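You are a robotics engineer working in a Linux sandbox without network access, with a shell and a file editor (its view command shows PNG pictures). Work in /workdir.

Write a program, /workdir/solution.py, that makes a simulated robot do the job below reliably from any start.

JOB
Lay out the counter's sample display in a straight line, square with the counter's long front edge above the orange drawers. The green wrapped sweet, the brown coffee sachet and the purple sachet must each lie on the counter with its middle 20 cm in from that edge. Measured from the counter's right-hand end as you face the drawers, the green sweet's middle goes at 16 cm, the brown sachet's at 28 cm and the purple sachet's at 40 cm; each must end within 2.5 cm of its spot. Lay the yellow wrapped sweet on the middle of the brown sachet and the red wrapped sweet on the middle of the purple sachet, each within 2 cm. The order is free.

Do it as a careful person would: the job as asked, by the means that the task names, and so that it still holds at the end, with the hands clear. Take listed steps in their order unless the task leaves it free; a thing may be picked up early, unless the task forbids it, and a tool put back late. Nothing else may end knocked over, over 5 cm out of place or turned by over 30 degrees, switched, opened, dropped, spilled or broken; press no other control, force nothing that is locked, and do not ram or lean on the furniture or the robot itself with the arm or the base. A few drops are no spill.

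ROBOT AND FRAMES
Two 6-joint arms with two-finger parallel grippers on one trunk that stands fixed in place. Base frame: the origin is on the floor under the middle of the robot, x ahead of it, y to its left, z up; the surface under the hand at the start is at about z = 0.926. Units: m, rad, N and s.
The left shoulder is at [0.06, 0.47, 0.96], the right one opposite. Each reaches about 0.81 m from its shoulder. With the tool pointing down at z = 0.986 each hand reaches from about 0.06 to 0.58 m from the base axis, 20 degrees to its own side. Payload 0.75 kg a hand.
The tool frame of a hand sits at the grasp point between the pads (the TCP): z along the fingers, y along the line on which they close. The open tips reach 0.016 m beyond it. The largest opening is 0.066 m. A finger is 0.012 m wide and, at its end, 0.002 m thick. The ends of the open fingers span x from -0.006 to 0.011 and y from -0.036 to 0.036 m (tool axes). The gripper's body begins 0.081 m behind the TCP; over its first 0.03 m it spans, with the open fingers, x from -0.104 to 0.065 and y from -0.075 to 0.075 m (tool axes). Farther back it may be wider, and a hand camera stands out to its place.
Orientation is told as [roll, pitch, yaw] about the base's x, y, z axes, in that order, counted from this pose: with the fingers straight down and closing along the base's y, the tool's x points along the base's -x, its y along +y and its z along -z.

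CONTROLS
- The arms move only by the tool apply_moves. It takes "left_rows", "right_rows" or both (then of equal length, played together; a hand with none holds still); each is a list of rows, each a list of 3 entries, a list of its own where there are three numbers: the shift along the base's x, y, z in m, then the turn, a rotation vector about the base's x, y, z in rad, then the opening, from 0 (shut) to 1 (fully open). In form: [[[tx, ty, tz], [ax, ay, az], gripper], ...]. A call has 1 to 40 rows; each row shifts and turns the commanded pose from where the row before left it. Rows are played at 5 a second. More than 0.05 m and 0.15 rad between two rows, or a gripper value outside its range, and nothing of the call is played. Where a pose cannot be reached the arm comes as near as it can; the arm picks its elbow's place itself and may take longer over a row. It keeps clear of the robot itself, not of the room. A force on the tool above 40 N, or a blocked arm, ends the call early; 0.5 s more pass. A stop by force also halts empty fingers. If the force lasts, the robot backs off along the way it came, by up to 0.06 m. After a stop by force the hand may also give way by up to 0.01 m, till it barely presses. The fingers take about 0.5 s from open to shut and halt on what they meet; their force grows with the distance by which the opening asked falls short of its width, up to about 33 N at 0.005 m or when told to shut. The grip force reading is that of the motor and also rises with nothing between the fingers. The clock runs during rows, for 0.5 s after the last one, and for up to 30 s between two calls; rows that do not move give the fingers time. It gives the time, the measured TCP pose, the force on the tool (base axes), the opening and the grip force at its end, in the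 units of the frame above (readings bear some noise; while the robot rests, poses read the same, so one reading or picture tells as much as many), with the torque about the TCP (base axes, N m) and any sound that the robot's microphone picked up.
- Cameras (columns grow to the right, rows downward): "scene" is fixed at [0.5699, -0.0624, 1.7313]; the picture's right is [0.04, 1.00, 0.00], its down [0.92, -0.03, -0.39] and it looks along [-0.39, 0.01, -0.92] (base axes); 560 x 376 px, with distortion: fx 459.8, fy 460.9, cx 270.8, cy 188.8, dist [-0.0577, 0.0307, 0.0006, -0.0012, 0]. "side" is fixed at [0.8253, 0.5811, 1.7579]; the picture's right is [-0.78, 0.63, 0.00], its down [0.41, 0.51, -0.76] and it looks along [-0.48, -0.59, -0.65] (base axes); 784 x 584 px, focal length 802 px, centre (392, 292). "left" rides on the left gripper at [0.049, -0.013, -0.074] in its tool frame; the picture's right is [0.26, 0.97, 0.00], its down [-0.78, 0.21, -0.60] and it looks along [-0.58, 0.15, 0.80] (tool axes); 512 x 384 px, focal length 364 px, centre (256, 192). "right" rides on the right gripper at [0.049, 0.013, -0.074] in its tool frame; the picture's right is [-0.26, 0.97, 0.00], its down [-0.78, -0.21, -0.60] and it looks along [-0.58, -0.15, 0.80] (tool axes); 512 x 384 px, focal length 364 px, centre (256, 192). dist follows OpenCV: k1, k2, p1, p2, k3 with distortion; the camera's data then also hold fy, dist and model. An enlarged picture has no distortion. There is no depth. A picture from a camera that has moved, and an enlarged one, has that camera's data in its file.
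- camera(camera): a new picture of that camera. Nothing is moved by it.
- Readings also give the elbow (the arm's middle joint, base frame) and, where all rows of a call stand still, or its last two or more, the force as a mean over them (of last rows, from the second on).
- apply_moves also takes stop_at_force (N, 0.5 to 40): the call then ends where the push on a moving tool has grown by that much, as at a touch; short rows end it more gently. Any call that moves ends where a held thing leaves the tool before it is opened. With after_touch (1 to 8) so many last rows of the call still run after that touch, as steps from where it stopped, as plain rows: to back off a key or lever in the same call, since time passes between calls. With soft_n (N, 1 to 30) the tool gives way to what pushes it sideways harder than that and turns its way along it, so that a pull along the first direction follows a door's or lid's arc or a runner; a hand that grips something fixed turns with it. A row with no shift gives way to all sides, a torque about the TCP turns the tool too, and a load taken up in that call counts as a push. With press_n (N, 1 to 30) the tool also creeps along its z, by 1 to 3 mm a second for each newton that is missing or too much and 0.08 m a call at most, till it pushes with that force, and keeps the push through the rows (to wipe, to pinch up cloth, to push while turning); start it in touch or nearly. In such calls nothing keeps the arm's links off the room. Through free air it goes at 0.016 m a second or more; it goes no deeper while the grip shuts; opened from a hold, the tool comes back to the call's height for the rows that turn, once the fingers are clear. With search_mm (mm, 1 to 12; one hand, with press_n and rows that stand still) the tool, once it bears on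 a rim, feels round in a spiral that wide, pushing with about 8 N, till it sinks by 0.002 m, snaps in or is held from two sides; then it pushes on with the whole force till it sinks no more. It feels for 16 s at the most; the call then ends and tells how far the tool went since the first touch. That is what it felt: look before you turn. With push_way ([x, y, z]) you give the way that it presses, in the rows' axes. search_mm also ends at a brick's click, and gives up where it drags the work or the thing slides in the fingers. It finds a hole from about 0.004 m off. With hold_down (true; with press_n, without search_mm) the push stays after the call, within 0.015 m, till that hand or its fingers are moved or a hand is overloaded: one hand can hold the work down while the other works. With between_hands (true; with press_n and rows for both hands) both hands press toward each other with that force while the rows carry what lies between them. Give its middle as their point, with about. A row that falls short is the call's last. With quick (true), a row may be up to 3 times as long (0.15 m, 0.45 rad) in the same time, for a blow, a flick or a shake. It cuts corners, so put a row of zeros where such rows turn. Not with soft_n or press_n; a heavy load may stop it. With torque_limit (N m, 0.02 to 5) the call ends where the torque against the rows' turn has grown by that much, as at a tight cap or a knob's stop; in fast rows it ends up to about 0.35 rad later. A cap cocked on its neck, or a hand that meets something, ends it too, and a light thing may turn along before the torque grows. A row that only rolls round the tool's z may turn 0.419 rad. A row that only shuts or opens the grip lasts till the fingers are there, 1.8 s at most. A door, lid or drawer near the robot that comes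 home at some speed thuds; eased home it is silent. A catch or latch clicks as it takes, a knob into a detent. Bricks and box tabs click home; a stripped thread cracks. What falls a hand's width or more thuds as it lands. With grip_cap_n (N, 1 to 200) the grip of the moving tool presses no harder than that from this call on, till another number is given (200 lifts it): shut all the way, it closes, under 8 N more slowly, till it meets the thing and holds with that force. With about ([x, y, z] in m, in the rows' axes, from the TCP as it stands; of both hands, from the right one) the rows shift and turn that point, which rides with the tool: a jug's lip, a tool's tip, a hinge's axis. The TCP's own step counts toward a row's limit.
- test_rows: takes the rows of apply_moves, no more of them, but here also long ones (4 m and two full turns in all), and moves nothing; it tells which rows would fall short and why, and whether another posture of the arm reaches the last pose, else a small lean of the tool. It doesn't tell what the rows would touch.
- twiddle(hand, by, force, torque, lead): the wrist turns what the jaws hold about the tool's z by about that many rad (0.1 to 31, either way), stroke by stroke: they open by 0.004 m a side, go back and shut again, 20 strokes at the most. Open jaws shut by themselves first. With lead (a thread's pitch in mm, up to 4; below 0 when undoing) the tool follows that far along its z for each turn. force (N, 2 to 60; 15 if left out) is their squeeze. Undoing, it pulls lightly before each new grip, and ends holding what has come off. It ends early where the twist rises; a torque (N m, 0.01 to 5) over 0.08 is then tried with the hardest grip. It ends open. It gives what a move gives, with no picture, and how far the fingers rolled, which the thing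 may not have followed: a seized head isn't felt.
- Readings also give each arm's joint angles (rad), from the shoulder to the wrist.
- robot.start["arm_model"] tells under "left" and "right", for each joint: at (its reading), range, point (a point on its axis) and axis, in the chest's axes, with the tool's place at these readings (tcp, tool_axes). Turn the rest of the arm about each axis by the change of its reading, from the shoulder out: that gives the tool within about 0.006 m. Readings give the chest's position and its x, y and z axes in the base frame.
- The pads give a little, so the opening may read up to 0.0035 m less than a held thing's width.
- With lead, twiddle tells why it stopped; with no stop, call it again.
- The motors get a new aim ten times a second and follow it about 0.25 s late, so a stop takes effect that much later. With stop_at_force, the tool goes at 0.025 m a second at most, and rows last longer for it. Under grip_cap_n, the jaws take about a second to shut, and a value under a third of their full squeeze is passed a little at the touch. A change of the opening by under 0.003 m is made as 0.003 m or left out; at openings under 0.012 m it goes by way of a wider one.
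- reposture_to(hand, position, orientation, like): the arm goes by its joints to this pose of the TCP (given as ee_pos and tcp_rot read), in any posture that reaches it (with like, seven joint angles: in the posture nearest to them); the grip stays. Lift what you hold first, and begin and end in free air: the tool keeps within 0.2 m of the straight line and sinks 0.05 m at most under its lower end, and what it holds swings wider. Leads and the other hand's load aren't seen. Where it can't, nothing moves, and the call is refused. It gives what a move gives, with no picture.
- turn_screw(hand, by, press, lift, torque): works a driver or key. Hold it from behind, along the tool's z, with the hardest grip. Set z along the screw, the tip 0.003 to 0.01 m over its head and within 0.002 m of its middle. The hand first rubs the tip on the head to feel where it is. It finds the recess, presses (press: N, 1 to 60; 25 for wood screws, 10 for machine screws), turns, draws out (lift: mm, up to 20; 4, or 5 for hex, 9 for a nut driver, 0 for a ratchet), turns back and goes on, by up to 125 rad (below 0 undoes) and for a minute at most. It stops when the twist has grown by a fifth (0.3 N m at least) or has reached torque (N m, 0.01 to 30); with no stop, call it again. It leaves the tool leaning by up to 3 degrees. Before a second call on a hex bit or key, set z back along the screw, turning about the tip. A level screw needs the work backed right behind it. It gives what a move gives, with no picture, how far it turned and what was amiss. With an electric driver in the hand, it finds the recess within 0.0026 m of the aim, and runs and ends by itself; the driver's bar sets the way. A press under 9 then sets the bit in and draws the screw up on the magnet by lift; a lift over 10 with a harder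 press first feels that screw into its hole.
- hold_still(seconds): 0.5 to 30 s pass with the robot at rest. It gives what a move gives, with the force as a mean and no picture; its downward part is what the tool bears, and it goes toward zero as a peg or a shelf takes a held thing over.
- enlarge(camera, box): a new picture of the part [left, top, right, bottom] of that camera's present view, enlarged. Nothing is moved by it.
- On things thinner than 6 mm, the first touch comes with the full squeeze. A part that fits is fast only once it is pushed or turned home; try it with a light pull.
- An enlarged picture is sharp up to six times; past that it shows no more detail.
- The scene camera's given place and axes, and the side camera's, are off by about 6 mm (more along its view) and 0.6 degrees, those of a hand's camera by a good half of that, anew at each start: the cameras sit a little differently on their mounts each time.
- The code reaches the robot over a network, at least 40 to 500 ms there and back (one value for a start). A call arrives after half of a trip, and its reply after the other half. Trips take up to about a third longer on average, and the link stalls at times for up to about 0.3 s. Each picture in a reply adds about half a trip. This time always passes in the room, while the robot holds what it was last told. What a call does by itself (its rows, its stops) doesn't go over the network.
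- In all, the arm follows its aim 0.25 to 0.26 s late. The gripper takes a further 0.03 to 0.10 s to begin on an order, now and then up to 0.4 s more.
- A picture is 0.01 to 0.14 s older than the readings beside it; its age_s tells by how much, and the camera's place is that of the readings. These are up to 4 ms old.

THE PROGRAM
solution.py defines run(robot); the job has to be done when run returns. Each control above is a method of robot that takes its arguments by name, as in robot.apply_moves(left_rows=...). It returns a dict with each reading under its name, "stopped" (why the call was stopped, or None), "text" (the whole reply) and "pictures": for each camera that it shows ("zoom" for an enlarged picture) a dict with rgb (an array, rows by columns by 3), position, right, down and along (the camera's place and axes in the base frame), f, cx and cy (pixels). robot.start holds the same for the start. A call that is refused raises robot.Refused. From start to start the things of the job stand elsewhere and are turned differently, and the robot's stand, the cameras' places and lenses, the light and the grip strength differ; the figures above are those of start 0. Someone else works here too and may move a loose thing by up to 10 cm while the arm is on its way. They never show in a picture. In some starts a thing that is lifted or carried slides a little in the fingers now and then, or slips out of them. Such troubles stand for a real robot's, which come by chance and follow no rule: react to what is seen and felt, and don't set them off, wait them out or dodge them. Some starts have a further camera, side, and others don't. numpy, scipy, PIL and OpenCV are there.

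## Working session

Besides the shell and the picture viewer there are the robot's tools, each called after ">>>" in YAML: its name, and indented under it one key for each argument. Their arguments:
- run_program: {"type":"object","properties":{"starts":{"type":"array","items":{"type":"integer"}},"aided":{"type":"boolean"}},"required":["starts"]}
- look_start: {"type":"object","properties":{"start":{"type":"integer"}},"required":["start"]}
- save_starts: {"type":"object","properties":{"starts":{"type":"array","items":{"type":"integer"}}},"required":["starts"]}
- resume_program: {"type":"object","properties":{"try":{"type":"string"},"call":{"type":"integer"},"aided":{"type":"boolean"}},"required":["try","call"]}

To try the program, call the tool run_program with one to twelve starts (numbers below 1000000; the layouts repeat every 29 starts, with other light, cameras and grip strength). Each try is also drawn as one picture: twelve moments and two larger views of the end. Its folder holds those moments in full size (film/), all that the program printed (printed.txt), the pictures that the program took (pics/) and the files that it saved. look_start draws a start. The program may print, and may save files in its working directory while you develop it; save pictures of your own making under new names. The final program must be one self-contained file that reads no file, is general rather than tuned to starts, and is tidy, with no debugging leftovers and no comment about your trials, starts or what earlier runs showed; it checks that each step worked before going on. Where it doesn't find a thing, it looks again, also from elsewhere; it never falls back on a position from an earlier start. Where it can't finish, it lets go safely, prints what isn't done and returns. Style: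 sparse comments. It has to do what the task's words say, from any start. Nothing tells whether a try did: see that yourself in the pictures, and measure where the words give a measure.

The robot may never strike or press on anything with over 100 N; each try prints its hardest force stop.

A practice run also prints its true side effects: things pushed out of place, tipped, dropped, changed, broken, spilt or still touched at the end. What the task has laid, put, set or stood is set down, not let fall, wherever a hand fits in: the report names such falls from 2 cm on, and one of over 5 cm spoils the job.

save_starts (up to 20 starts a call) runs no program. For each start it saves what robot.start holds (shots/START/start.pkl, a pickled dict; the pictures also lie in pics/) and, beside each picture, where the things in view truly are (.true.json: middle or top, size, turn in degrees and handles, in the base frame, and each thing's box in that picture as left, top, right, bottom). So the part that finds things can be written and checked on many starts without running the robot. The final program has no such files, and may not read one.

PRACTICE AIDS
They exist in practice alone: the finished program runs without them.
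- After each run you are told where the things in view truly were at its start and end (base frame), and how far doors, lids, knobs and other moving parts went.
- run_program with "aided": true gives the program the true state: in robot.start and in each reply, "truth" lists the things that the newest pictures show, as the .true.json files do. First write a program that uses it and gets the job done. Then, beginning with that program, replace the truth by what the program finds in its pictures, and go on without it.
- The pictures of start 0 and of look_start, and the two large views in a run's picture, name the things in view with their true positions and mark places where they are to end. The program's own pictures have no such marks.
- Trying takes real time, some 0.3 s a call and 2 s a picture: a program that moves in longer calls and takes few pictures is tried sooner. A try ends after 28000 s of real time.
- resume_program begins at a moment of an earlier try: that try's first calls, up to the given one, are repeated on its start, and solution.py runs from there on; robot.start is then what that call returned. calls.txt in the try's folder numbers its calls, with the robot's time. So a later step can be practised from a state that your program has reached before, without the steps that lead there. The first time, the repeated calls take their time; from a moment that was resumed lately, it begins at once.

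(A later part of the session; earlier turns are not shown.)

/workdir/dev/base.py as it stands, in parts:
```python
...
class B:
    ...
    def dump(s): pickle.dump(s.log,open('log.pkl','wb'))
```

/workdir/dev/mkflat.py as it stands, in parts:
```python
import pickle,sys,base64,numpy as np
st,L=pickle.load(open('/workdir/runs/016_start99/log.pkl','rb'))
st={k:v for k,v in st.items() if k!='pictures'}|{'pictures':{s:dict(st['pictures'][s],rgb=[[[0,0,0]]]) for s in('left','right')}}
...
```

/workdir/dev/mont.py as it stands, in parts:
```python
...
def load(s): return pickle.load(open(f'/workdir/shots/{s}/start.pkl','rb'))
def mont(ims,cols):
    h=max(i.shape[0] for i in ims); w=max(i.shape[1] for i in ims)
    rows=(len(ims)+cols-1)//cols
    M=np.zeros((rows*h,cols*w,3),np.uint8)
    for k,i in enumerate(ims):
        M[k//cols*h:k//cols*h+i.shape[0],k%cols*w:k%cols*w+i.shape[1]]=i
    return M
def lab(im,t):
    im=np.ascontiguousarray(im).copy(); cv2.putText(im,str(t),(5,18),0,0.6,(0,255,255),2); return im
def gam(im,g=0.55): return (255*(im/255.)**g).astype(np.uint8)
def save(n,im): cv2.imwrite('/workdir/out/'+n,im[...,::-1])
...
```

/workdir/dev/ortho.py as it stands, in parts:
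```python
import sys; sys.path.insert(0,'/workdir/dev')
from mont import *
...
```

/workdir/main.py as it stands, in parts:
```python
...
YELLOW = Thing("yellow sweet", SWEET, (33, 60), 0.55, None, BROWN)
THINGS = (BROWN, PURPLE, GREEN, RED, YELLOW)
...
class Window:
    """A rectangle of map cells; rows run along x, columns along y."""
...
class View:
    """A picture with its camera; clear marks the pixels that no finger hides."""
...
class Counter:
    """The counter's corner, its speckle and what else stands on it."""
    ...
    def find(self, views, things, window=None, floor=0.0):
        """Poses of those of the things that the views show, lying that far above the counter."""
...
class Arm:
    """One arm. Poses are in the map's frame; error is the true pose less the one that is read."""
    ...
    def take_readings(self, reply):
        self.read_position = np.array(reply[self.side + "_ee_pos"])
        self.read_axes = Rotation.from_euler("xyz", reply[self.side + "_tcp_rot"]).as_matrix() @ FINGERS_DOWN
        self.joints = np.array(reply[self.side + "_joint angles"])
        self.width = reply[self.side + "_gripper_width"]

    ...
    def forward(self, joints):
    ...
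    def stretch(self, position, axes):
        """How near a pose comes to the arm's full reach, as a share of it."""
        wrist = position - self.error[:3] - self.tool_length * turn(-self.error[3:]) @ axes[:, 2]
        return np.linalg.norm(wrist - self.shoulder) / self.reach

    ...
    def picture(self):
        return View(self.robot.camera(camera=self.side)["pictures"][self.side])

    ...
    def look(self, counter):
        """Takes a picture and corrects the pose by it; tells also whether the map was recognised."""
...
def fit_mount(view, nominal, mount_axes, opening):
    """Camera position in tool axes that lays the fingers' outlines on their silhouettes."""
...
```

View /workdir/runs/022_start215/film.png

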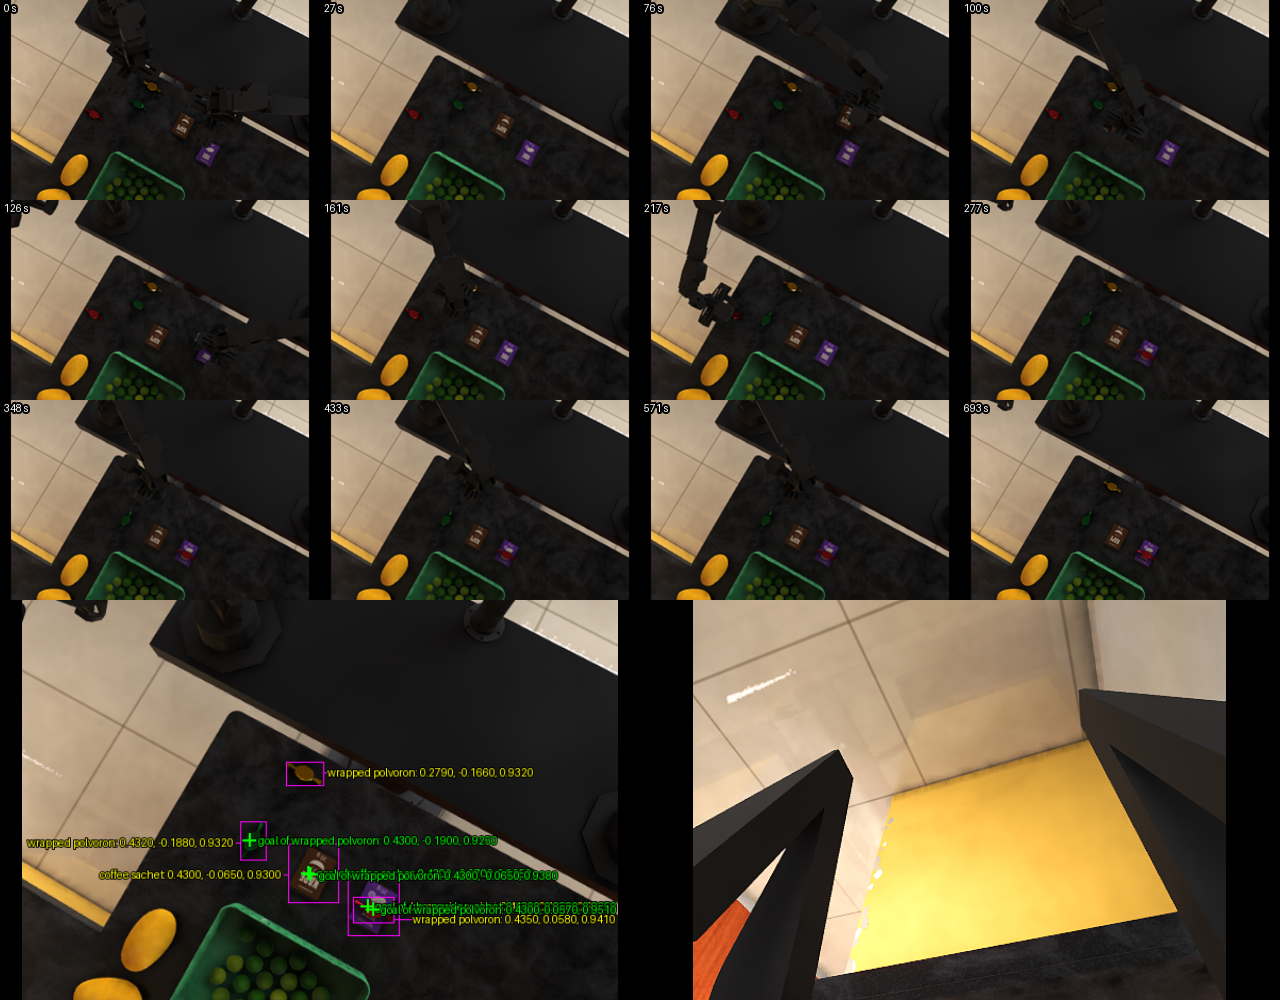

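```bash
cd /workdir && cp main.py dev/main_v1.py && ls runs/022_start215/pics | grep png | wc -l; ls runs/022_start215/pics | grep png | head -20; cat main.py dev/dbg.py > solution.py; cat dev/replay.py; cat dev/mont.py
```

```text
128
000_left.png
000_right.png
000_scene.png
000_side.png
004_right.png
009_left.png
010_zoom.png
011_zoom.png
012_zoom.png
013_zoom.png
014_zoom.png
015_zoom.png
017_zoom.png
018_zoom.png
021_right.png
023_right.png
029_zoom.png
030_zoom.png
031_zoom.png
034_right.png
from lg import *
from mont import *
def replay(d,upto=None):
    """yields (call number, arm, view, ok) for hand looks"""
    st,L=loadlog(d)
    R=Fake(st); arms={s:Arm(R,s) for s in('left','right')}
    Z=[]; C=None; P=None; pend=[]
    for i,(n,k,o) in enumerate(L,1):
        if upto and i>upto: break
        if n!='enlarge' and Z:
            if C is None: C=Counter(Z)
            P=C.find(Z,THINGS); Z=[]
        if n=='apply_moves': arms['left' if 'left_rows' in k else 'right'].take_readings(o)
        elif n=='enlarge': Z.append(View(o['pictures']['zoom']))
        elif n=='camera':
            A=arms[k['camera']]; R.pic=o
            if C is None:
                m,c=fit_mount(A.picture(),A.nominal_mount,A.mount_axes,A.width)
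                if c>0.25: A.mount=m
            else:
                v,ok=A.look(C); yield i,A,v,ok,C,P
if __name__=='__main__':
    d=sys.argv[1]; th={t.name[0]:t for t in THINGS}[sys.argv[2]]; want=[int(a) for a in sys.argv[3:]]; ims=[]
    for i,A,v,ok,C,P in replay(d,max(want)):
        if i in want:
            W=Window(P[th],0.085); rgb,seen=v.from_above(W,TOP+0.006); hsv=balanced_hsv(rgb,seen&(C.depth(W.xy)>0))
            col=likeness(hsv,th)
            z=lambda a:cv2.resize(a,(384,384))
            ims.append(np.hstack([lab(gam(v.rgb.astype(np.uint8)),i),z(gam((rgb*seen[...,None]).astype(np.uint8))),z(np.dstack([col*255*seen,col*255*seen,col*255*seen+60*~seen]).astype(np.uint8))]))
            print(i,ok,C.find([v],[th],W).get(th),P[th])
    save('a.png',np.vstack(ims))
import pickle,sys,numpy as np,cv2
def load(s): return pickle.load(open(f'/workdir/shots/{s}/start.pkl','rb'))
def mont(ims,cols):
    h=max(i.shape[0] for i in ims); w=max(i.shape[1] for i in ims)
    rows=(len(ims)+cols-1)//cols
    M=np.zeros((rows*h,cols*w,3),np.uint8)
    for k,i in enumerate(ims):
        M[k//cols*h:k//cols*h+i.shape[0],k%cols*w:k%cols*w+i.shape[1]]=i
    return M
def lab(im,t):
    im=np.ascontiguousarray(im).copy(); cv2.putText(im,str(t),(5,18),0,0.6,(0,255,255),2); return im
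def gam(im,g=0.55): return (255*(im/255.)**g).astype(np.uint8)
def save(n,im): cv2.imwrite('/workdir/out/'+n,im[...,::-1])
if __name__=='__main__':
    for a in range(0,36,12):
        save(f'scene{a}.png',mont([lab(gam(load(s)['pictures']['scene']['rgb']),s) for s in range(a,a+12)],3))
    for s in range(40):
        d=load(s); p=d['pictures']
        print(s,list(p),p['scene']['position'],p['scene']['along'],p['scene']['f'],p['scene']['rgb'].shape,d['left_ee_pos'],d['right_ee_pos'],p['left']['f'],p['left'].get('dist'), p.get('side',{}).get('position'))
```

>>> run_program:
  starts: [215,220]

```text
start 215: the program ran to its end; ended at 290 s after 143 calls; force stops 0; side effects: none; picture: runs/023_start215/film.png
truly, at the start (base frame, m): coffee sachet middle [0.349, 0.0, 0.93], turned -90.0 degrees; ube powder sachet middle [0.393, 0.122, 0.93], turned -90.0 degrees; wrapped polvoron middle [0.361, -0.178, 0.932], turned -90.0 degrees; wrapped polvoron middle [0.279, -0.166, 0.932], turned -90.0 degrees; wrapped polvoron middle [0.469, -0.301, 0.932], turned -90.0 degrees; calamansi middle [0.576, -0.015, 0.943], turned -75.0 degrees; calamansi middle [0.594, 0.017, 0.943], turned 105.0 degrees; calamansi middle [0.583, -0.075, 0.943], turned 57.0 degrees; calamansi middle [0.577, -0.116, 0.943], turned -137.0 degrees; calamansi middle [0.606, 0.048, 0.943], turned 157.0 degrees; calamansi middle [0.598, -0.041, 0.943], turned -124.0 degrees; calamansi middle [0.613, -0.011, 0.943], turned -169.0 degrees; calamansi middle [0.631, 0.018, 0.943], turned -125.0 degrees; calamansi middle [0.616, -0.079, 0.943], turned -139.0 degrees; calamansi middle [0.633, 0.071, 0.943], turned 60.0 degrees; calamansi middle [0.631, -0.049, 0.943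], turned -59.0 degrees
truly, at the end (base frame, m): coffee sachet middle [0.431, -0.065, 0.93], turned -90.0 degrees; ube powder sachet middle [0.433, 0.055, 0.93], turned -90.0 degrees; wrapped polvoron middle [0.432, -0.188, 0.932], turned 0.0 degrees; wrapped polvoron middle [0.433, -0.064, 0.941], turned 90.0 degrees; wrapped polvoron middle [0.431, 0.056, 0.941], turned -91.0 degrees
The display is laid out.

start 220: the program ran to its end; ended at 290 s after 175 calls; force stops 1, the hardest at 40 N; side effects: none; picture: runs/023_start220/film.png
truly, at the start (base frame, m): coffee sachet middle [0.404, 0.107, 0.93], turned -90.0 degrees; ube powder sachet middle [0.323, 0.182, 0.93], turned -90.0 degrees; wrapped polvoron middle [0.304, 0.051, 0.932], turned -90.0 degrees; wrapped polvoron middle [0.27, -0.116, 0.932], turned -90.0 degrees; wrapped polvoron middle [0.353, -0.207, 0.932], turned -90.0 degrees; calamansi middle [0.577, -0.116, 0.943], turned -137.0 degrees; calamansi middle [0.583, -0.075, 0.943], turned 57.0 degrees; calamansi middle [0.576, -0.015, 0.943], turned -75.0 degrees; calamansi middle [0.594, 0.017, 0.943], turned 105.0 degrees; calamansi middle [0.598, -0.041, 0.943], turned -124.0 degrees; calamansi middle [0.606, 0.048, 0.943], turned 157.0 degrees; calamansi middle [0.616, -0.079, 0.943], turned -139.0 degrees; calamansi middle [0.613, -0.012, 0.943], turned -169.0 degrees; calamansi middle [0.633, 0.071, 0.943], turned 60.0 degrees; calamansi middle [0.631, -0.109, 0.943], turned -4.0 degrees; calamansi middle [0.631, 0.018, 0.943], turned -125.0 degrees
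truly, at the end (base frame, m): coffee sachet middle [0.434, -0.066, 0.93], turned -90.0 degrees; ube powder sachet middle [0.427, 0.058, 0.93], turned -91.0 degrees; wrapped polvoron middle [0.431, -0.186, 0.932], turned -180.0 degrees; wrapped polvoron middle [0.433, -0.068, 0.941], turned 90.0 degrees; wrapped polvoron middle [0.428, 0.055, 0.941], turned 0.0 degrees; ice bowl middle [0.61, 0.48, 0.955], turned -90.0 degrees
Looking again: stopped in row 3 (left hand): the force on the tool passed its limit at 40 N (the readings are from after the stop); the commanded pose is now the measured one
The display is laid out.
```

```bash
cd /workdir && ls runs/022_start215/pics | grep png | tr '\n' ' ' | sed 's/.png//g'; echo; cat runs/022_start215/pics/021_right.json | tr -d '\n ' | cut -c1-500; echo; grep -n "SURVEY\|mount\|MOVE\|SETBACK" runs/023_start215/notes.txt | cut -c1-170 | head -30; grep -n -B14 -A8 STOPPED runs/023_start220/notes.txt | cut -c1-190
```

```text
000_left 000_right 000_scene 000_side 004_right 009_left 010_zoom 011_zoom 012_zoom 013_zoom 014_zoom 015_zoom 017_zoom 018_zoom 021_right 023_right 029_zoom 030_zoom 031_zoom 034_right 036_right 039_right 056_zoom 057_zoom 059_zoom 062_left 064_left 067_left 078_left 087_zoom 088_zoom 089_zoom 092_right 095_right 097_right 106_right 116_zoom 117_zoom 118_zoom 121_right 123_right 125_right 136_right 145_zoom 146_zoom 147_zoom 149_right 151_right 154_right 156_right 159_zoom 160_zoom 162_zoom 164_right 166_right 169_right 171_right 173_right 184_zoom 185_zoom 186_zoom 189_right 191_right 193_right 195_right 197_right 209_zoom 210_zoom 211_zoom 213_right 215_right 217_right 220_right 222_right 233_zoom 234_zoom 235_zoom 237_right 239_right 241_right 244_right 246_right 257_zoom 258_zoom 259_zoom 261_right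 263_right 265_right 267_right 270_right 280_zoom 281_zoom 282_zoom 285_right 287_right 289_right 291_right 293_right 304_zoom 305_zoom 306_zoom 308_right 310_right 312_right 315_right 317_right 327_zoom 328_zoom 329_zoom 332_right 334_right 336_right 338_right 340_right 351_zoom 352_zoom 353_zoom 355_right 357_right 359_right 361_right 363_right 374_zoom 375_zoom 376_zoom 377_zoom 378_zoom 379_zoom 
{"position":[0.2053,0.0196,1.0516],"right":[0.2406,0.9637,0.1157],"down":[0.4474,-0.2158,0.8679],"along":[0.8614,-0.1572,-0.483],"f":363.8,"cx":256.0,"cy":192.0,"age_s":0.029}

3:   9.6 #3 mount right [ 1.  -0.8 -3.3]
6:  21.6 #6 mount left [-0.3  0.   0.3]
7:  21.6 #14 SURVEY b(118.5 345.0 -0) p(162.0 466.8 -0) g(130.1 168.9 89) r(236.8 46.6 89) y(48.8 180.3 90)
8:  21.6 #14 MOVE brown sachet right yaw 0 lean 25 roll 0 cost 0.9 from (345.5 2.5 0) to (427.3 -62.1 0)
31:  85.9 #40 SURVEY b(199.7 281.1 1) p(162.0 466.8 -0) g(130.2 168.9 89) r(237.1 46.5 90) y(48.4 181.1 89)
32:  85.9 #40 MOVE purple sachet left yaw 0 lean 18 roll 0 cost 0.7 from (388.5 124.5 0) to (426.8 57.9 0)
56: 134.9 #67 SURVEY b(199.8 281.1 1) p(201.1 400.1 -1) g(130.2 168.9 89) r(237.2 46.5 90) y(48.7 180.6 88)
57: 134.9 #67 MOVE green sweet right yaw -91 lean 0 roll 0 cost 0.0 from (357.9 -173.5 89) to (427.8 -182.1 0)
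79: 182.0 #92 SURVEY b(199.7 281.1 1) p(201.1 400.1 -1) g(200.6 159.1 -1) r(237.2 46.5 90) y(48.4 180.5 89)
80: 182.0 #92 MOVE red sweet right yaw 90 lean 31 roll -5 cost 2.2 from (465.5 -295.5 90) to (427.8 58.0 90)
102: 233.0 #117 SURVEY b(199.8 281.1 1) p(200.8 400.6 -0) g(200.6 159.1 -1) r(199.8 402.6 90) y(48.8 180.3 90)
103: 233.0 #117 MOVE yellow sweet right yaw -90 lean 18 roll 0 cost 0.6 from (276.5 -162.5 90) to (427.1 -61.0 90)
125: 287.8 #143 SURVEY b(199.6 281.2 1) p(200.8 400.6 -0) g(200.6 159.1 -1) r(199.8 402.6 90) y(201.2 282.6 -90)
11-  38.4 #17   move [352.2 113.5 984.4] miss [-0.  -4.4  2.6] [-0.5 -0.3  0.1] l tip 42.3 w 66.0 F [-8.8 14.9 -3.5] g 0.0
12-  39.5 #18   move [352.2 113.5 984.4] miss [ 0.5 -3.5  1.6] [-0.6  0.1 -0.4] l tip 41.2 w 66.0 F [  7.5 -19.1   2.3] g 0.1
13-  39.5 #19   look True [-10.   19.3  -7.5] [-3.3  4.7  5.3] tip 41.0
14-  39.5 #19   find b(392.5 113.5 -0)
15-  42.1 #20   move [388.9 113.5 961.4] miss [ 0.6 -2.7  0.9] [-0.4 -0.  -0.1] l tip 17.6 w 66.0 F [-8.9 12.8 -0.7] g 0.1
16-  42.1 #21   look True [-10.1  19.2  -7.1] [-3.3  4.5  5.7] tip 18.0
17-  42.1 #21   find b(396.7 113.7 2)
18-  43.9 #22   move [388.9 113.5 956.4] miss [ 0.7 -0.6 -1.1] [ 0.4 -0.3  0. ] l tip 10.6 w 66.0 F [ 2.8 -1.6  5. ] g 0.1
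19-  45.0 #23   move [388.9 113.5 949.6] miss [-1.2 -0.9 -4.3] [ 0.3  0.3 -0.1] l tip 0.8 w 66.0 F [ 0.5 -4.1  6.7] g 0.0
20-  50.1 #26   grip (0.0,) {'grip_cap_n': 5.0} l tip 0.5 w 52.0 F [ 0.3 -1.4  0.3] g 3.8
21-  51.6 #27   move [387.6 112.9 968.6] miss [-1.1  0.2 -1.8]  l tip 22.4 w 52.0 F [ -1.1   1.3 -10.1] g 4.3
22-  54.5 #28   move [415.4 -55.1 972.7] miss [-2.5  5.3 -1. ] [ 0.1  0.2 -0.2] l tip 23.6 w 52.0 F [-15.6  33.5  -8. ] g 4.3
23-  54.5 #29   look True [-7.6 18.4 -7.1] [-3.   4.6  3.4] tip 23.6
24-  56.3 #30   move [415.4 -55.1 960.7] miss [ 1.8 -0.2  1.3] [ 0.1 -0.2 -0. ] l tip 13.8 w 52.0 F [-13.9  31.5  -5.8] g 3.9
25:  57.5 #31 STOPPED stopped in row 3 (left hand): the force on the tool passed its limit at 40 N (the readings are from after the stop); the commanded pose is now the measured one
26-  57.5 #31 SETBACK stopped in row 3 (left hand): the force on the tool passed its limit at 40 N (the readings are from after the stop); the commanded pose is now the measured one
27-  64.0 #32   move [ 240. -560. 1116.] miss [-2.  -0.5  0.3] [-1.  -0.2 -0.7] r tip 173.7 w 66.0 F [-0.8 -1.1  6.8] g 0.1
28-  65.2 #33   move [415.2 -55.9 953. ] miss [ 1.   0.  -3.1] [ 0.1 -0.4 -0.1] l tip 1.7 w 52.0 F [ 16.  -33.7   4.4] g 4.5
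29-  67.8 #35   grip (0.066,) {} l tip -0.4 w 65.3 F [  9.3 -19.7   5.6] g 0.2
30-  69.9 #36   move [415.1 -58.  989.2] miss [-2.7  9.4 -2.9]  l tip 37.0 w 66.0 F [ 16.6 -35.1   4.7] g 0.0
31-  71.5 #37   move [ 412.4  -48.6 1019.3] miss [-5.7 11.1  1.2]  l tip 71.3 w 66.0 F [-0.1 -0.7 -7.9] g 0.0
32-  75.6 #38   move [ 240.  560. 1116.] miss [ 2.8  3.7 -2.3] [ 1.3  0.1 -0.3] l tip 170.9 w 66.0 F [ -8.3  -3.5 -11.1] g 0.1
33-  75.6 #41 SURVEY b(202.5 279.5 -0) p(93.5 524.5 -0) g(73.8 395.6 89) r(122.1 139.6 89) y(39.5 229.6 88)
```

```bash
cd /workdir && cat > dev/rp2.py <<'EOF'
import sys,glob,json,os,pickle; sys.path.insert(0,'/workdir'); sys.path.insert(0,'/workdir/dev')
from main import *
from mont import *
np.set_printoptions(precision=1,suppress=True,linewidth=200)
def pic(d,n):
    p=json.load(open(f'{d}/pics/{n}.json')); p['rgb']=cv2.imread(f'{d}/pics/{n}.png')[...,::-1].copy(); return p
class Fake:
    def __init__(s,start): s.start=start; s.pic=None
    def camera(s,camera): return {'pictures':{camera:s.pic}}
def replay(d,logdir,width=lambda n:0.042):
    st,L=pickle.load(open(logdir+'/log.pkl','rb'))
    st=dict(st); st['pictures']={c:pic(d,'000_'+c) for c in('left','right','scene')}
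    R=Fake(st); arms={s:Arm(R,s) for s in('left','right')}
    Z=[];C=None;P=None
    for f in sorted(glob.glob(d+'/pics/*.png')):
        n=os.path.basename(f)[:-4]; i,c=n.split('_'); i=int(i)
        if i==0: continue
        if c!='zoom' and Z:
            if C is None: C=Counter(Z)
            P=C.find(Z,THINGS); Z=[]
        if c=='zoom': Z.append(View(pic(d,n))); continue
        A=arms[c]; R.pic=pic(d,n)
        if C is None:
            m,k=fit_mount(A.picture(),A.nominal_mount,A.mount_axes,0.066)
            if k>0.25: A.mount=m
        else:
            A.width=width(i); v,ok=A.look(C); yield i,A,v,ok,C,P
if __name__=='__main__':
    ims=[]
    for i,A,v,ok,C,P in replay('runs/022_start215','runs/023_start215',lambda n:0.066 if n<80 else 0.042):
        y=C.find([v],[YELLOW],Window(P[YELLOW],0.085)).get(YELLOW) if i>140 else None
        print(i,A.side,ok,A.error[:3]*1000,np.degrees(A.error[3:]),'cam',v.position*1000,None if y is None else y*[1000,1000,57.3],P[YELLOW]*[1000,1000,57.3])
        if i in(149,151,154,156,164,173): ims.append(lab(gam(v.rgb.astype(np.uint8)),i))
        if i>200: break
    save('a.png',mont(ims,3))
EOF
python3 dev/rp2.py; sed -n 103,124p runs/023_start215/notes.txt | cut -c1-150
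```

```text
21 right True [0.4 9.3 6.5] [-0.7 -5.6 -0.3] cam [ 199.2   29.1 1052.7] None [ 276.5 -162.5   90. ]
23 right True [0.7 8.7 4.6] [-1.4 -5.3  0. ] cam [ 231.9   17.3 1030.6] None [ 276.5 -162.5   90. ]
34 right True [-0.2  8.8  6.9] [ 0.2 -5.6 -0.8] cam [ 120.2   77.3 1047.9] None [ 276.4 -161.8   88.3]
36 right True [-0.9  8.8  6.7] [-0.1 -5.6 -0.5] cam [ 156.9   77.7 1024.5] None [ 276.4 -161.8   88.3]
39 right True [-1.6  8.9  6.7] [-0.6 -5.7 -0.1] cam [ 192.7   80.4 1001.7] None [ 276.4 -161.8   88.3]
62 left True [-8.4 -4.5 -1.1] [-2.3 -0.3  1.6] cam [ 258.5  105.9 1059.2] None [ 276.3 -161.7   88.7]
64 left True [-8.6 -4.2 -1.4] [-2.1 -0.5  1.7] cam [ 292.   108.3 1039.4] None [ 276.3 -161.7   88.7]
67 left True [-8.1 -3.9 -1. ] [-1.9 -0.7  1.8] cam [ 320.7  109.9 1016.2] None [ 276.3 -161.7   88.7]
78 left False [-8.1 -3.9 -1. ] [-1.9 -0.7  1.8] cam [ 358.    45.6 1014.4] None [ 276.3 -161.7   88.7]
92 right True [ 1.4  3.1 -3.3] [-4.6 -4.1  0.2] cam [ 375.1  -97.5 1066. ] None [ 276.1 -162.4   89. ]
95 right True [ 1.4  3.2 -3.8] [-4.6 -3.9  0.5] cam [ 370.5 -110.1 1059.2] None [ 276.1 -162.4   89. ]
97 right True [ 1.3  3.1 -3.7] [-4.6 -3.7  1. ] cam [ 368.9 -126.9 1040.3] None [ 276.1 -162.4   89. ]
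106 right True [-0.6  5.3 -3.5] [-5.  -3.3  0.4] cam [ 379.8 -166.5 1034.9] None [ 276.1 -162.4   89. ]
121 right True [-10.9  10.3 -11.4] [-6.2  1.8  1.6] cam [ 446.4 -448.2 1041.4] None [ 276.  -162.3   89. ]
123 right True [-11.8  10.5 -12.2] [-5.9  1.5  1.9] cam [ 451.4 -417.  1023.1] None [ 276.  -162.3   89. ]
125 right True [-11.7  10.7 -11.9] [-5.6  1.   2.3] cam [ 454.5 -380.2 1004.1] None [ 276.  -162.3   89. ]
136 right False [-11.7  10.7 -11.9] [-5.6  1.   2.3] cam [ 408.9  -24.8 1016.3] None [ 276.  -162.3   89. ]
149 right False [-11.7  10.7 -11.9] [-5.6  1.   2.3] cam [ 289.4  -56.4 1070. ] [ 254.5 -156.5  -90. ] [ 276.1 -162.4   89.1]
151 right False [-11.7  10.7 -11.9] [-5.6  1.   2.3] cam [ 289.5    3.8 1100.5] [ 256.  -161.8  -87.1] [ 276.1 -162.4   89.1]
154 right False [-11.7  10.7 -11.9] [-5.6  1.   2.3] cam [ 292.6  -77.9 1113.9] [ 249.1 -158.7  -87. ] [ 276.1 -162.4   89.1]
156 right False [-11.7  10.7 -11.9] [-5.6  1.   2.3] cam [ 290.6  -79.7 1049.1] [ 255.5 -154.7  -90. ] [ 276.1 -162.4   89.1]
164 right False [-11.7  10.7 -11.9] [-5.6  1.   2.3] cam [ 287.9  -54.7 1070.6] [ 254.5 -156.5  -90. ] [ 276.  -162.4   89.1]
166 right False [-11.7  10.7 -11.9] [-5.6  1.   2.3] cam [ 288.6    2.7 1100.1] [ 255.9 -161.7  -87.3] [ 276.  -162.4   89.1]
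169 right False [-11.7  10.7 -11.9] [-5.6  1.   2.3] cam [ 291.7  -77.  1115.3] [ 249.3 -158.8  -87.9] [ 276.  -162.4   89.1]
171 right False [-11.7  10.7 -11.9] [-5.6  1.   2.3] cam [ 290.3  -78.7 1046.9] [ 255.5 -155.5  -90. ] [ 276.  -162.4   89.1]
173 right False [-11.7  10.7 -11.9] [-5.6  1.   2.3] cam [ 291.3 -101.2 1030.8] [ 257.5 -153.5   90. ] [ 276.  -162.4   89.1]
189 right False [-11.7  10.7 -11.9] [-5.6  1.   2.3] cam [ 288.3  -56.3 1071.7] [ 254.2 -156.6  -88.8] [ 276.1 -162.3   89. ]
191 right False [-11.7  10.7 -11.9] [-5.6  1.   2.3] cam [ 290.     4.1 1098.9] [ 255.6 -161.6  -87. ] [ 276.1 -162.3   89. ]
193 right False [-11.7  10.7 -11.9] [-5.6  1.   2.3] cam [ 291.6  -77.  1113.4] [ 249.4 -158.5  -87.8] [ 276.1 -162.3   89. ]
195 right False [-11.7  10.7 -11.9] [-5.6  1.   2.3] cam [ 289.7  -77.7 1049.2] [ 255.9 -154.6  -89. ] [ 276.1 -162.3   89. ]
197 right False [-11.7  10.7 -11.9] [-5.6  1.   2.3] cam [ 290.3 -101.5 1030.7] [ 257.7 -153.5  -88.7] [ 276.1 -162.3   89. ]
213 right False [-11.7  10.7 -11.9] [-5.6  1.   2.3] cam [ 288.1  -55.2 1070. ] [ 254.5 -156.5  -90. ] [ 276.5 -161.5   90. ]
 233.0 #117 MOVE yellow sweet right yaw -90 lean 18 roll 0 cost 0.6 from (276.5 -162.5 90) to (427.1 -61.0 90)
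 241.9 #118   move [ 276.5 -106.5 1004. ] miss [-0.7 -0.3 -2.7] [ 0.4 -0.5 -0. ] r tip 57.2 w 42.8 F [ -9.5 -17.5  -7.4] g 0.1
 241.9 #119   look True [ 4.2  4.7 -0. ] [-3.3 -5.9 -0.1] tip 64.8
 245.1 #120   move [ 276.5 -134.1  984. ] miss [-1.1  2.2  0.4] [0.4 0.3 0. ] r tip 40.3 w 42.8 F [10.1 17.3  3.2] g 0.1
 245.1 #121   look True [ 5.1  3.9 -0.5] [-3.6 -5.7  0.6] tip 39.7
 245.1 #121   find y(276.5 -165.5 -90)
 248.2 #122   move [ 276.5 -161.6  965. ] miss [-0.1  0.1  0.3] [-0.2  0.3  0.1] r tip 21.2 w 42.8 F [ 9.1 15.7  2.3] g 0.1
 248.2 #123   look True [ 6.   4.  -0.1] [-3.7 -5.5  1.2] tip 21.5
 248.2 #123   find y(276.0 -166.5 -89)
 250.6 #124   move [ 276.  -161.6  960. ] miss [-1.1 -1.1  0. ] [ 0.2 -0.3  0.2] r tip 15.9 w 42.8 F [ 9.6 16.5  2.2] g 0.1
 252.2 #125   move [ 276.  -161.6  951.6] miss [-0.5 -0.1 -0.3] [ 0.5  0.  -0.1] r tip 7.2 w 42.8 F [1.9 2.3 6.5] g 0.1
 253.6 #126   move [ 276.  -161.6  947.8] miss [ 0.4  0.6 -1.7] [-0.   0.1 -0.1] r tip 2.1 w 42.8 F [-5.3 -9.1  0.6] g 0.1
 259.5 #129   grip (0.0,) {'grip_cap_n': 4.0} r tip 2.1 w 24.8 F [-1.  -1.8  0.7] g 3.4
 261.4 #130   move [ 276.6 -160.7  969. ] miss [-0.1 -0.1 -2.5]  r tip 22.5 w 24.8 F [ 0.1 -0.1 -8.8] g 3.4
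 272.4 #132   move [427.1 -61.9 969. ] miss [0.4 1.5 3.4] [ 0.8 -0.4  0.2] r tip 28.3 w 24.8 F [-16.6 -14.   -5.9] g 4.1
 272.4 #133   look True [-5.8  5.1 -8.8] [-3.8 -2.7  0.6] tip 19.2
 274.9 #134   move [427.1 -61.9 966. ] miss [ 0.7 -0.4  0.3] [ 0.3  0.  -0. ] r tip 22.3 w 24.8 F [-16.5 -13.2  -3.5] g 3.4
 276.7 #135   move [427.1 -61.9 959.9] miss [ 1.2 -1.3 -2.9] [-0.3 -0.2  0.3] r tip 13.0 w 24.8 F [1.8 0.6 6. ] g 2.9
 280.0 #137   grip (0.042,) {} r tip 12.8 w 41.8 F [ 4.1  2.1 -1.8] g 0.0
 281.9 #138   move [428.5 -63.  984.1] miss [ 0.7 -0.4  3.8]  r tip 43.7 w 41.8 F [-1.3 -2.  -9.7] g 0.0
 283.8 #139   move [ 429.2  -63.4 1014.2] miss [ 0.  -0.3  1. ]  r tip 70.9 w 41.8 F [-13.7 -12.3  -8.1] g 0.1
 287.8 #140   move [ 240. -560. 1116.] miss [-2.  -2.   2.1] [ 0.  -0.  -0.3] r tip 176.1 w 65.8 F [ -7.1   5.1 -11.3] g 0.0
```

View /workdir/out/a.png

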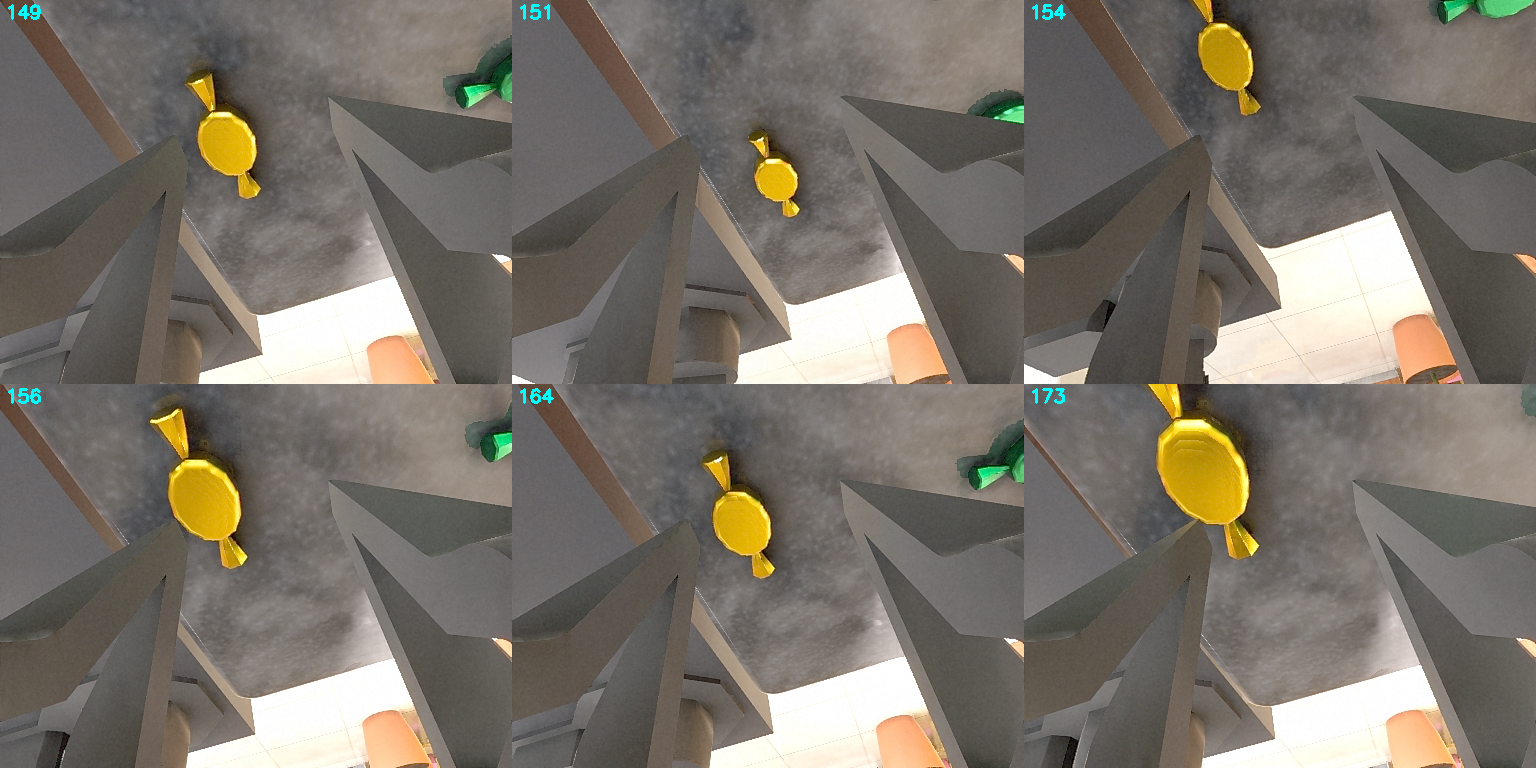

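```bash
cd /workdir && cat > dev/jm.py <<'EOF'
import sys,glob,re,pickle; sys.path.insert(0,'/workdir')
from main import *
np.set_printoptions(precision=1,suppress=True,linewidth=200)
class F:
    def __init__(s,st): s.start=st
data=[]
for d in sorted(glob.glob('runs/01[0-3]_*')+glob.glob('runs/023_*')):
    try: st,L=pickle.load(open(d+'/log.pkl','rb'))
    except Exception as e: continue
    st=dict(st); st['pictures']={c:dict(st['pictures'][c],rgb=np.zeros((2,2,3))) for c in('left','right')}
    A={s:Arm(F(st),s) for s in('left','right')}; S={s:[] for s in A}
    for l in open(d+'/notes.txt'):
        m=re.search(r'#(\d+)\s+look True \[(.*?)\] \[(.*?)\]',l)
        if m:
            i=int(m[1]); side=L[i-1][1]['camera']
            o=[q for n,k,q in L[:i] if n=='apply_moves'][-1]
            q=np.array(o[side+'_joint angles']); p,R,J=A[side].forward(q)
            S[side].append((q,p,R,J,np.r_[np.array(m[2].split(),float)/1000,np.radians(np.array(m[3].split(),float))]))
    data+=list(S.values())
pickle.dump(data,open('out/jm.pkl','wb')); print(len(data),sum(map(len,data)))
EOF
python3 dev/jm.py; cat > dev/jm2.py <<'EOF'
import pickle,numpy as np
np.set_printoptions(precision=1,suppress=True,linewidth=200)
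data=pickle.load(open('out/jm.pkl','rb'))
noise=np.repeat([0.001,0.005],3)
def basis(s,kind):
    q,p,R,J,e=s; B=[J]; sig=[np.full(7,0.04)]
    if 't' in kind: B.append(np.block([[R,np.zeros((3,3))],[np.zeros((3,3)),R]])); sig.append(np.repeat([0.003,0.01],3))
    if 'b' in kind: B.append(np.eye(6)); sig.append(np.repeat([0.006,0.01],3))
    if 's' in kind: B.append(J*J[2]); sig.append(np.full(7,0.03))
    return np.hstack(B)*np.concatenate(sig)
for kind in ('none','j','jb','jtb','jtbs'):
    out=[];first=[]
    for S in data:
        for k in range(1,len(S)):
            if np.linalg.norm(S[k][1]-S[k-1][1])<0.08: continue
            pred=S[k-1][4].copy()
            if kind!='none':
                A=np.vstack([basis(s,kind)/noise[:,None] for s in S[:k]]); y=np.concatenate([s[4]/noise for s in S[:k]])
                w=np.linalg.solve(A.T@A+np.eye(A.shape[1]),A.T@y)
                pred+=(basis(S[k],kind)-basis(S[k-1],kind))@w
            d=S[k][4]-pred; out.append(np.r_[d[:3]*1000,np.degrees(d[3:])])
    out=np.abs(out); print(kind,len(out),'rms',np.sqrt((out**2).mean(0)),'p99',np.percentile(out,99,0),'max',out.max(0))
E=np.array([s[4] for S in data for s in S]); print('abs mean',E.mean(0)*np.repeat([1000,57.3],3),'sd',E.std(0)*np.repeat([1000,57.3],3),'max',np.abs(E).max(0)*np.repeat([1000,57.3],3))
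EOF
python3 dev/jm2.py
```

```text
68 826
none 298 rms [2.9 2.7 2.9 1.  1.2 0.7] p99 [10.6  7.8  8.8  2.7  5.1  2.2] max [12.7  9.6 14.9  3.4  5.3  2.8]
j 298 rms [3.7 3.7 2.7 0.5 0.7 0.4] p99 [10.8 11.3  9.5  1.5  3.   1.2] max [13.6 12.2 12.8  3.   4.2  1.3]
jb 298 rms [1.7 1.6 1.3 0.5 0.7 0.3] p99 [6.1 5.5 3.7 1.6 3.7 1. ] max [7.9 7.8 9.1 3.  4.5 1.2]
jtb 298 rms [1.8 1.7 1.2 0.4 0.7 0.3] p99 [6.  5.3 2.7 1.5 3.8 1. ] max [7.6 6.2 9.9 2.9 5.8 1.1]
jtbs 298 rms [1.8 1.7 1.2 0.4 0.7 0.3] p99 [6.  5.3 2.8 1.5 3.8 1. ] max [ 7.6  6.2 10.   2.9  6.   1.1]
abs mean [-0.9  0.5 -0.  -0.7  0.4  0.3] sd [8.7 7.5 2.9 2.  2.4 2.4] max [21.2 19.3 12.2  6.3  6.4  6.5]
```

```bash
cd /workdir && cat > dev/fs.py <<'EOF'
import sys,glob,re,pickle; sys.path.insert(0,'/workdir')
from main import *
np.set_printoptions(precision=3,suppress=True,linewidth=200)
class F:
    def __init__(s,st): s.start=st
out=[]
for d in sorted(glob.glob('runs/01[0-3]_*')+glob.glob('runs/023_*')):
    try: st,L=pickle.load(open(d+'/log.pkl','rb'))
    except Exception as e: continue
    st=dict(st); st['pictures']={c:dict(st['pictures'][c],rgb=np.zeros((2,2,3))) for c in('left','right')}
    A={s:Arm(F(st),s) for s in('left','right')}; best=(0,)
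    for i,(n,k,o) in enumerate(L,1):
        if n=='apply_moves':
            s='left' if 'left_rows' in k else 'right'; a=A[s]; a.take_readings(o)
            r=(np.linalg.norm(o[s+'_ft_force']),a.stretch(a.position,a.axes),a.joints[3]); out.append(r); best=max(best,r+(i,s))
    if best[0]>29: print(d,np.array(best[:3]),best[3:])
out=np.array(out)
for lo in np.arange(0.8,1.0,0.015):
    m=(out[:,1]>=lo)&(out[:,1]<lo+0.015)
    if m.any(): print('%.3f'%lo,m.sum(),np.percentile(out[m,0],[50,95,100]).round(1))
EOF
python3 dev/fs.py; grep -n "MOVE" runs/023_start220/notes.txt | cut -c1-150
```

```text
runs/010_start58 [35.699  0.982  0.583] (30, 'left')
runs/010_start61 [30.982  0.954  0.808] (141, 'right')
runs/010_start62 [30.139  0.951  0.826] (110, 'right')
runs/010_start64 [31.972  0.929  0.951] (146, 'right')
runs/010_start65 [31.734  0.952  0.82 ] (114, 'right')
runs/011_start58 [30.617  0.968  0.709] (138, 'right')
runs/011_start66 [30.816  0.971  0.682] (100, 'right')
runs/011_start67 [32.46   0.943  0.878] (147, 'right')
runs/011_start69 [32.126  0.978  0.62 ] (45, 'left')
runs/011_start70 [30.88   0.963  0.749] (113, 'right')
runs/011_start72 [32.048  0.956  0.792] (146, 'right')
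runs/012_start73 [31.46   0.972  0.668] (42, 'right')
runs/012_start74 [30.71   0.948  0.845] (137, 'left')
runs/012_start75 [32.59   0.952  0.813] (63, 'left')
runs/012_start76 [30.931  0.918  1.009] (63, 'right')
runs/012_start77 [31.277  0.96   0.761] (36, 'left')
runs/012_start78 [37.999  0.966  0.719] (120, 'left')
runs/012_start80 [32.053  0.977  0.625] (39, 'left')
runs/012_start82 [33.346  0.955  0.799] (23, 'right')
runs/013_start60 [32.159  0.971  0.677] (119, 'right')
runs/013_start63 [36.318  0.964  0.731] (33, 'left')
runs/013_start79 [33.268  0.972  0.67 ] (115, 'right')
runs/013_start83 [31.36   0.947  0.848] (36, 'left')
runs/013_start84 [30.204  0.947  0.848] (126, 'right')
runs/013_start85 [31.48   0.95   0.829] (37, 'left')
runs/013_start86 [29.508  0.947  0.852] (122, 'right')
runs/023_start215 [33.376  0.974  0.654] (113, 'right')
runs/023_start220 [39.111  0.988  0.504] (36, 'left')
0.800 69 [ 9.8 21.3 22.8]
0.815 130 [ 7.8 20.8 22.4]
0.830 124 [ 9.5 22.3 24.9]
0.845 147 [ 8.9 23.1 25.7]
0.860 184 [ 9.7 24.4 25.7]
0.875 414 [ 9.4 25.2 27.6]
0.890 426 [11.8 26.6 28.8]
0.905 460 [14.  27.9 30.9]
0.920 236 [13.2 29.  35.3]
0.935 187 [18.  30.9 33.2]
0.950 63 [27.3 33.3 36.3]
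0.965 24 [31.3 34.5 38. ]
0.980 17 [32.1 38.1 39.1]
8:  20.2 #14 MOVE brown sachet left yaw -0 lean 31 roll -9 cost 4.0 from (392.5 113.5 -0) to (419.0 -57.0 -0)
34:  75.6 #41 MOVE purple sachet left yaw -0 lean 18 roll 0 cost 0.8 from (312.5 187.5 -0) to (419.0 63.0 -0)
58: 114.7 #67 MOVE green sweet right yaw 89 lean 18 roll 0 cost 0.8 from (292.8 58.6 89) to (419.0 -177.0 -0)
83: 157.4 #94 MOVE red sweet right yaw -91 lean 10 roll 0 cost 2.3 from (341.1 -197.4 89) to (284.0 -2.0 -0)
106: 198.4 #119 MOVE red sweet left yaw -1 lean 18 roll 0 cost 0.7 from (279.5 -0.0 -1) to (415.5 65.5 -0)
131: 239.3 #146 MOVE yellow sweet right yaw -92 lean 18 roll 0 cost 0.6 from (258.5 -107.4 88) to (421.5 -57.5 90)
```

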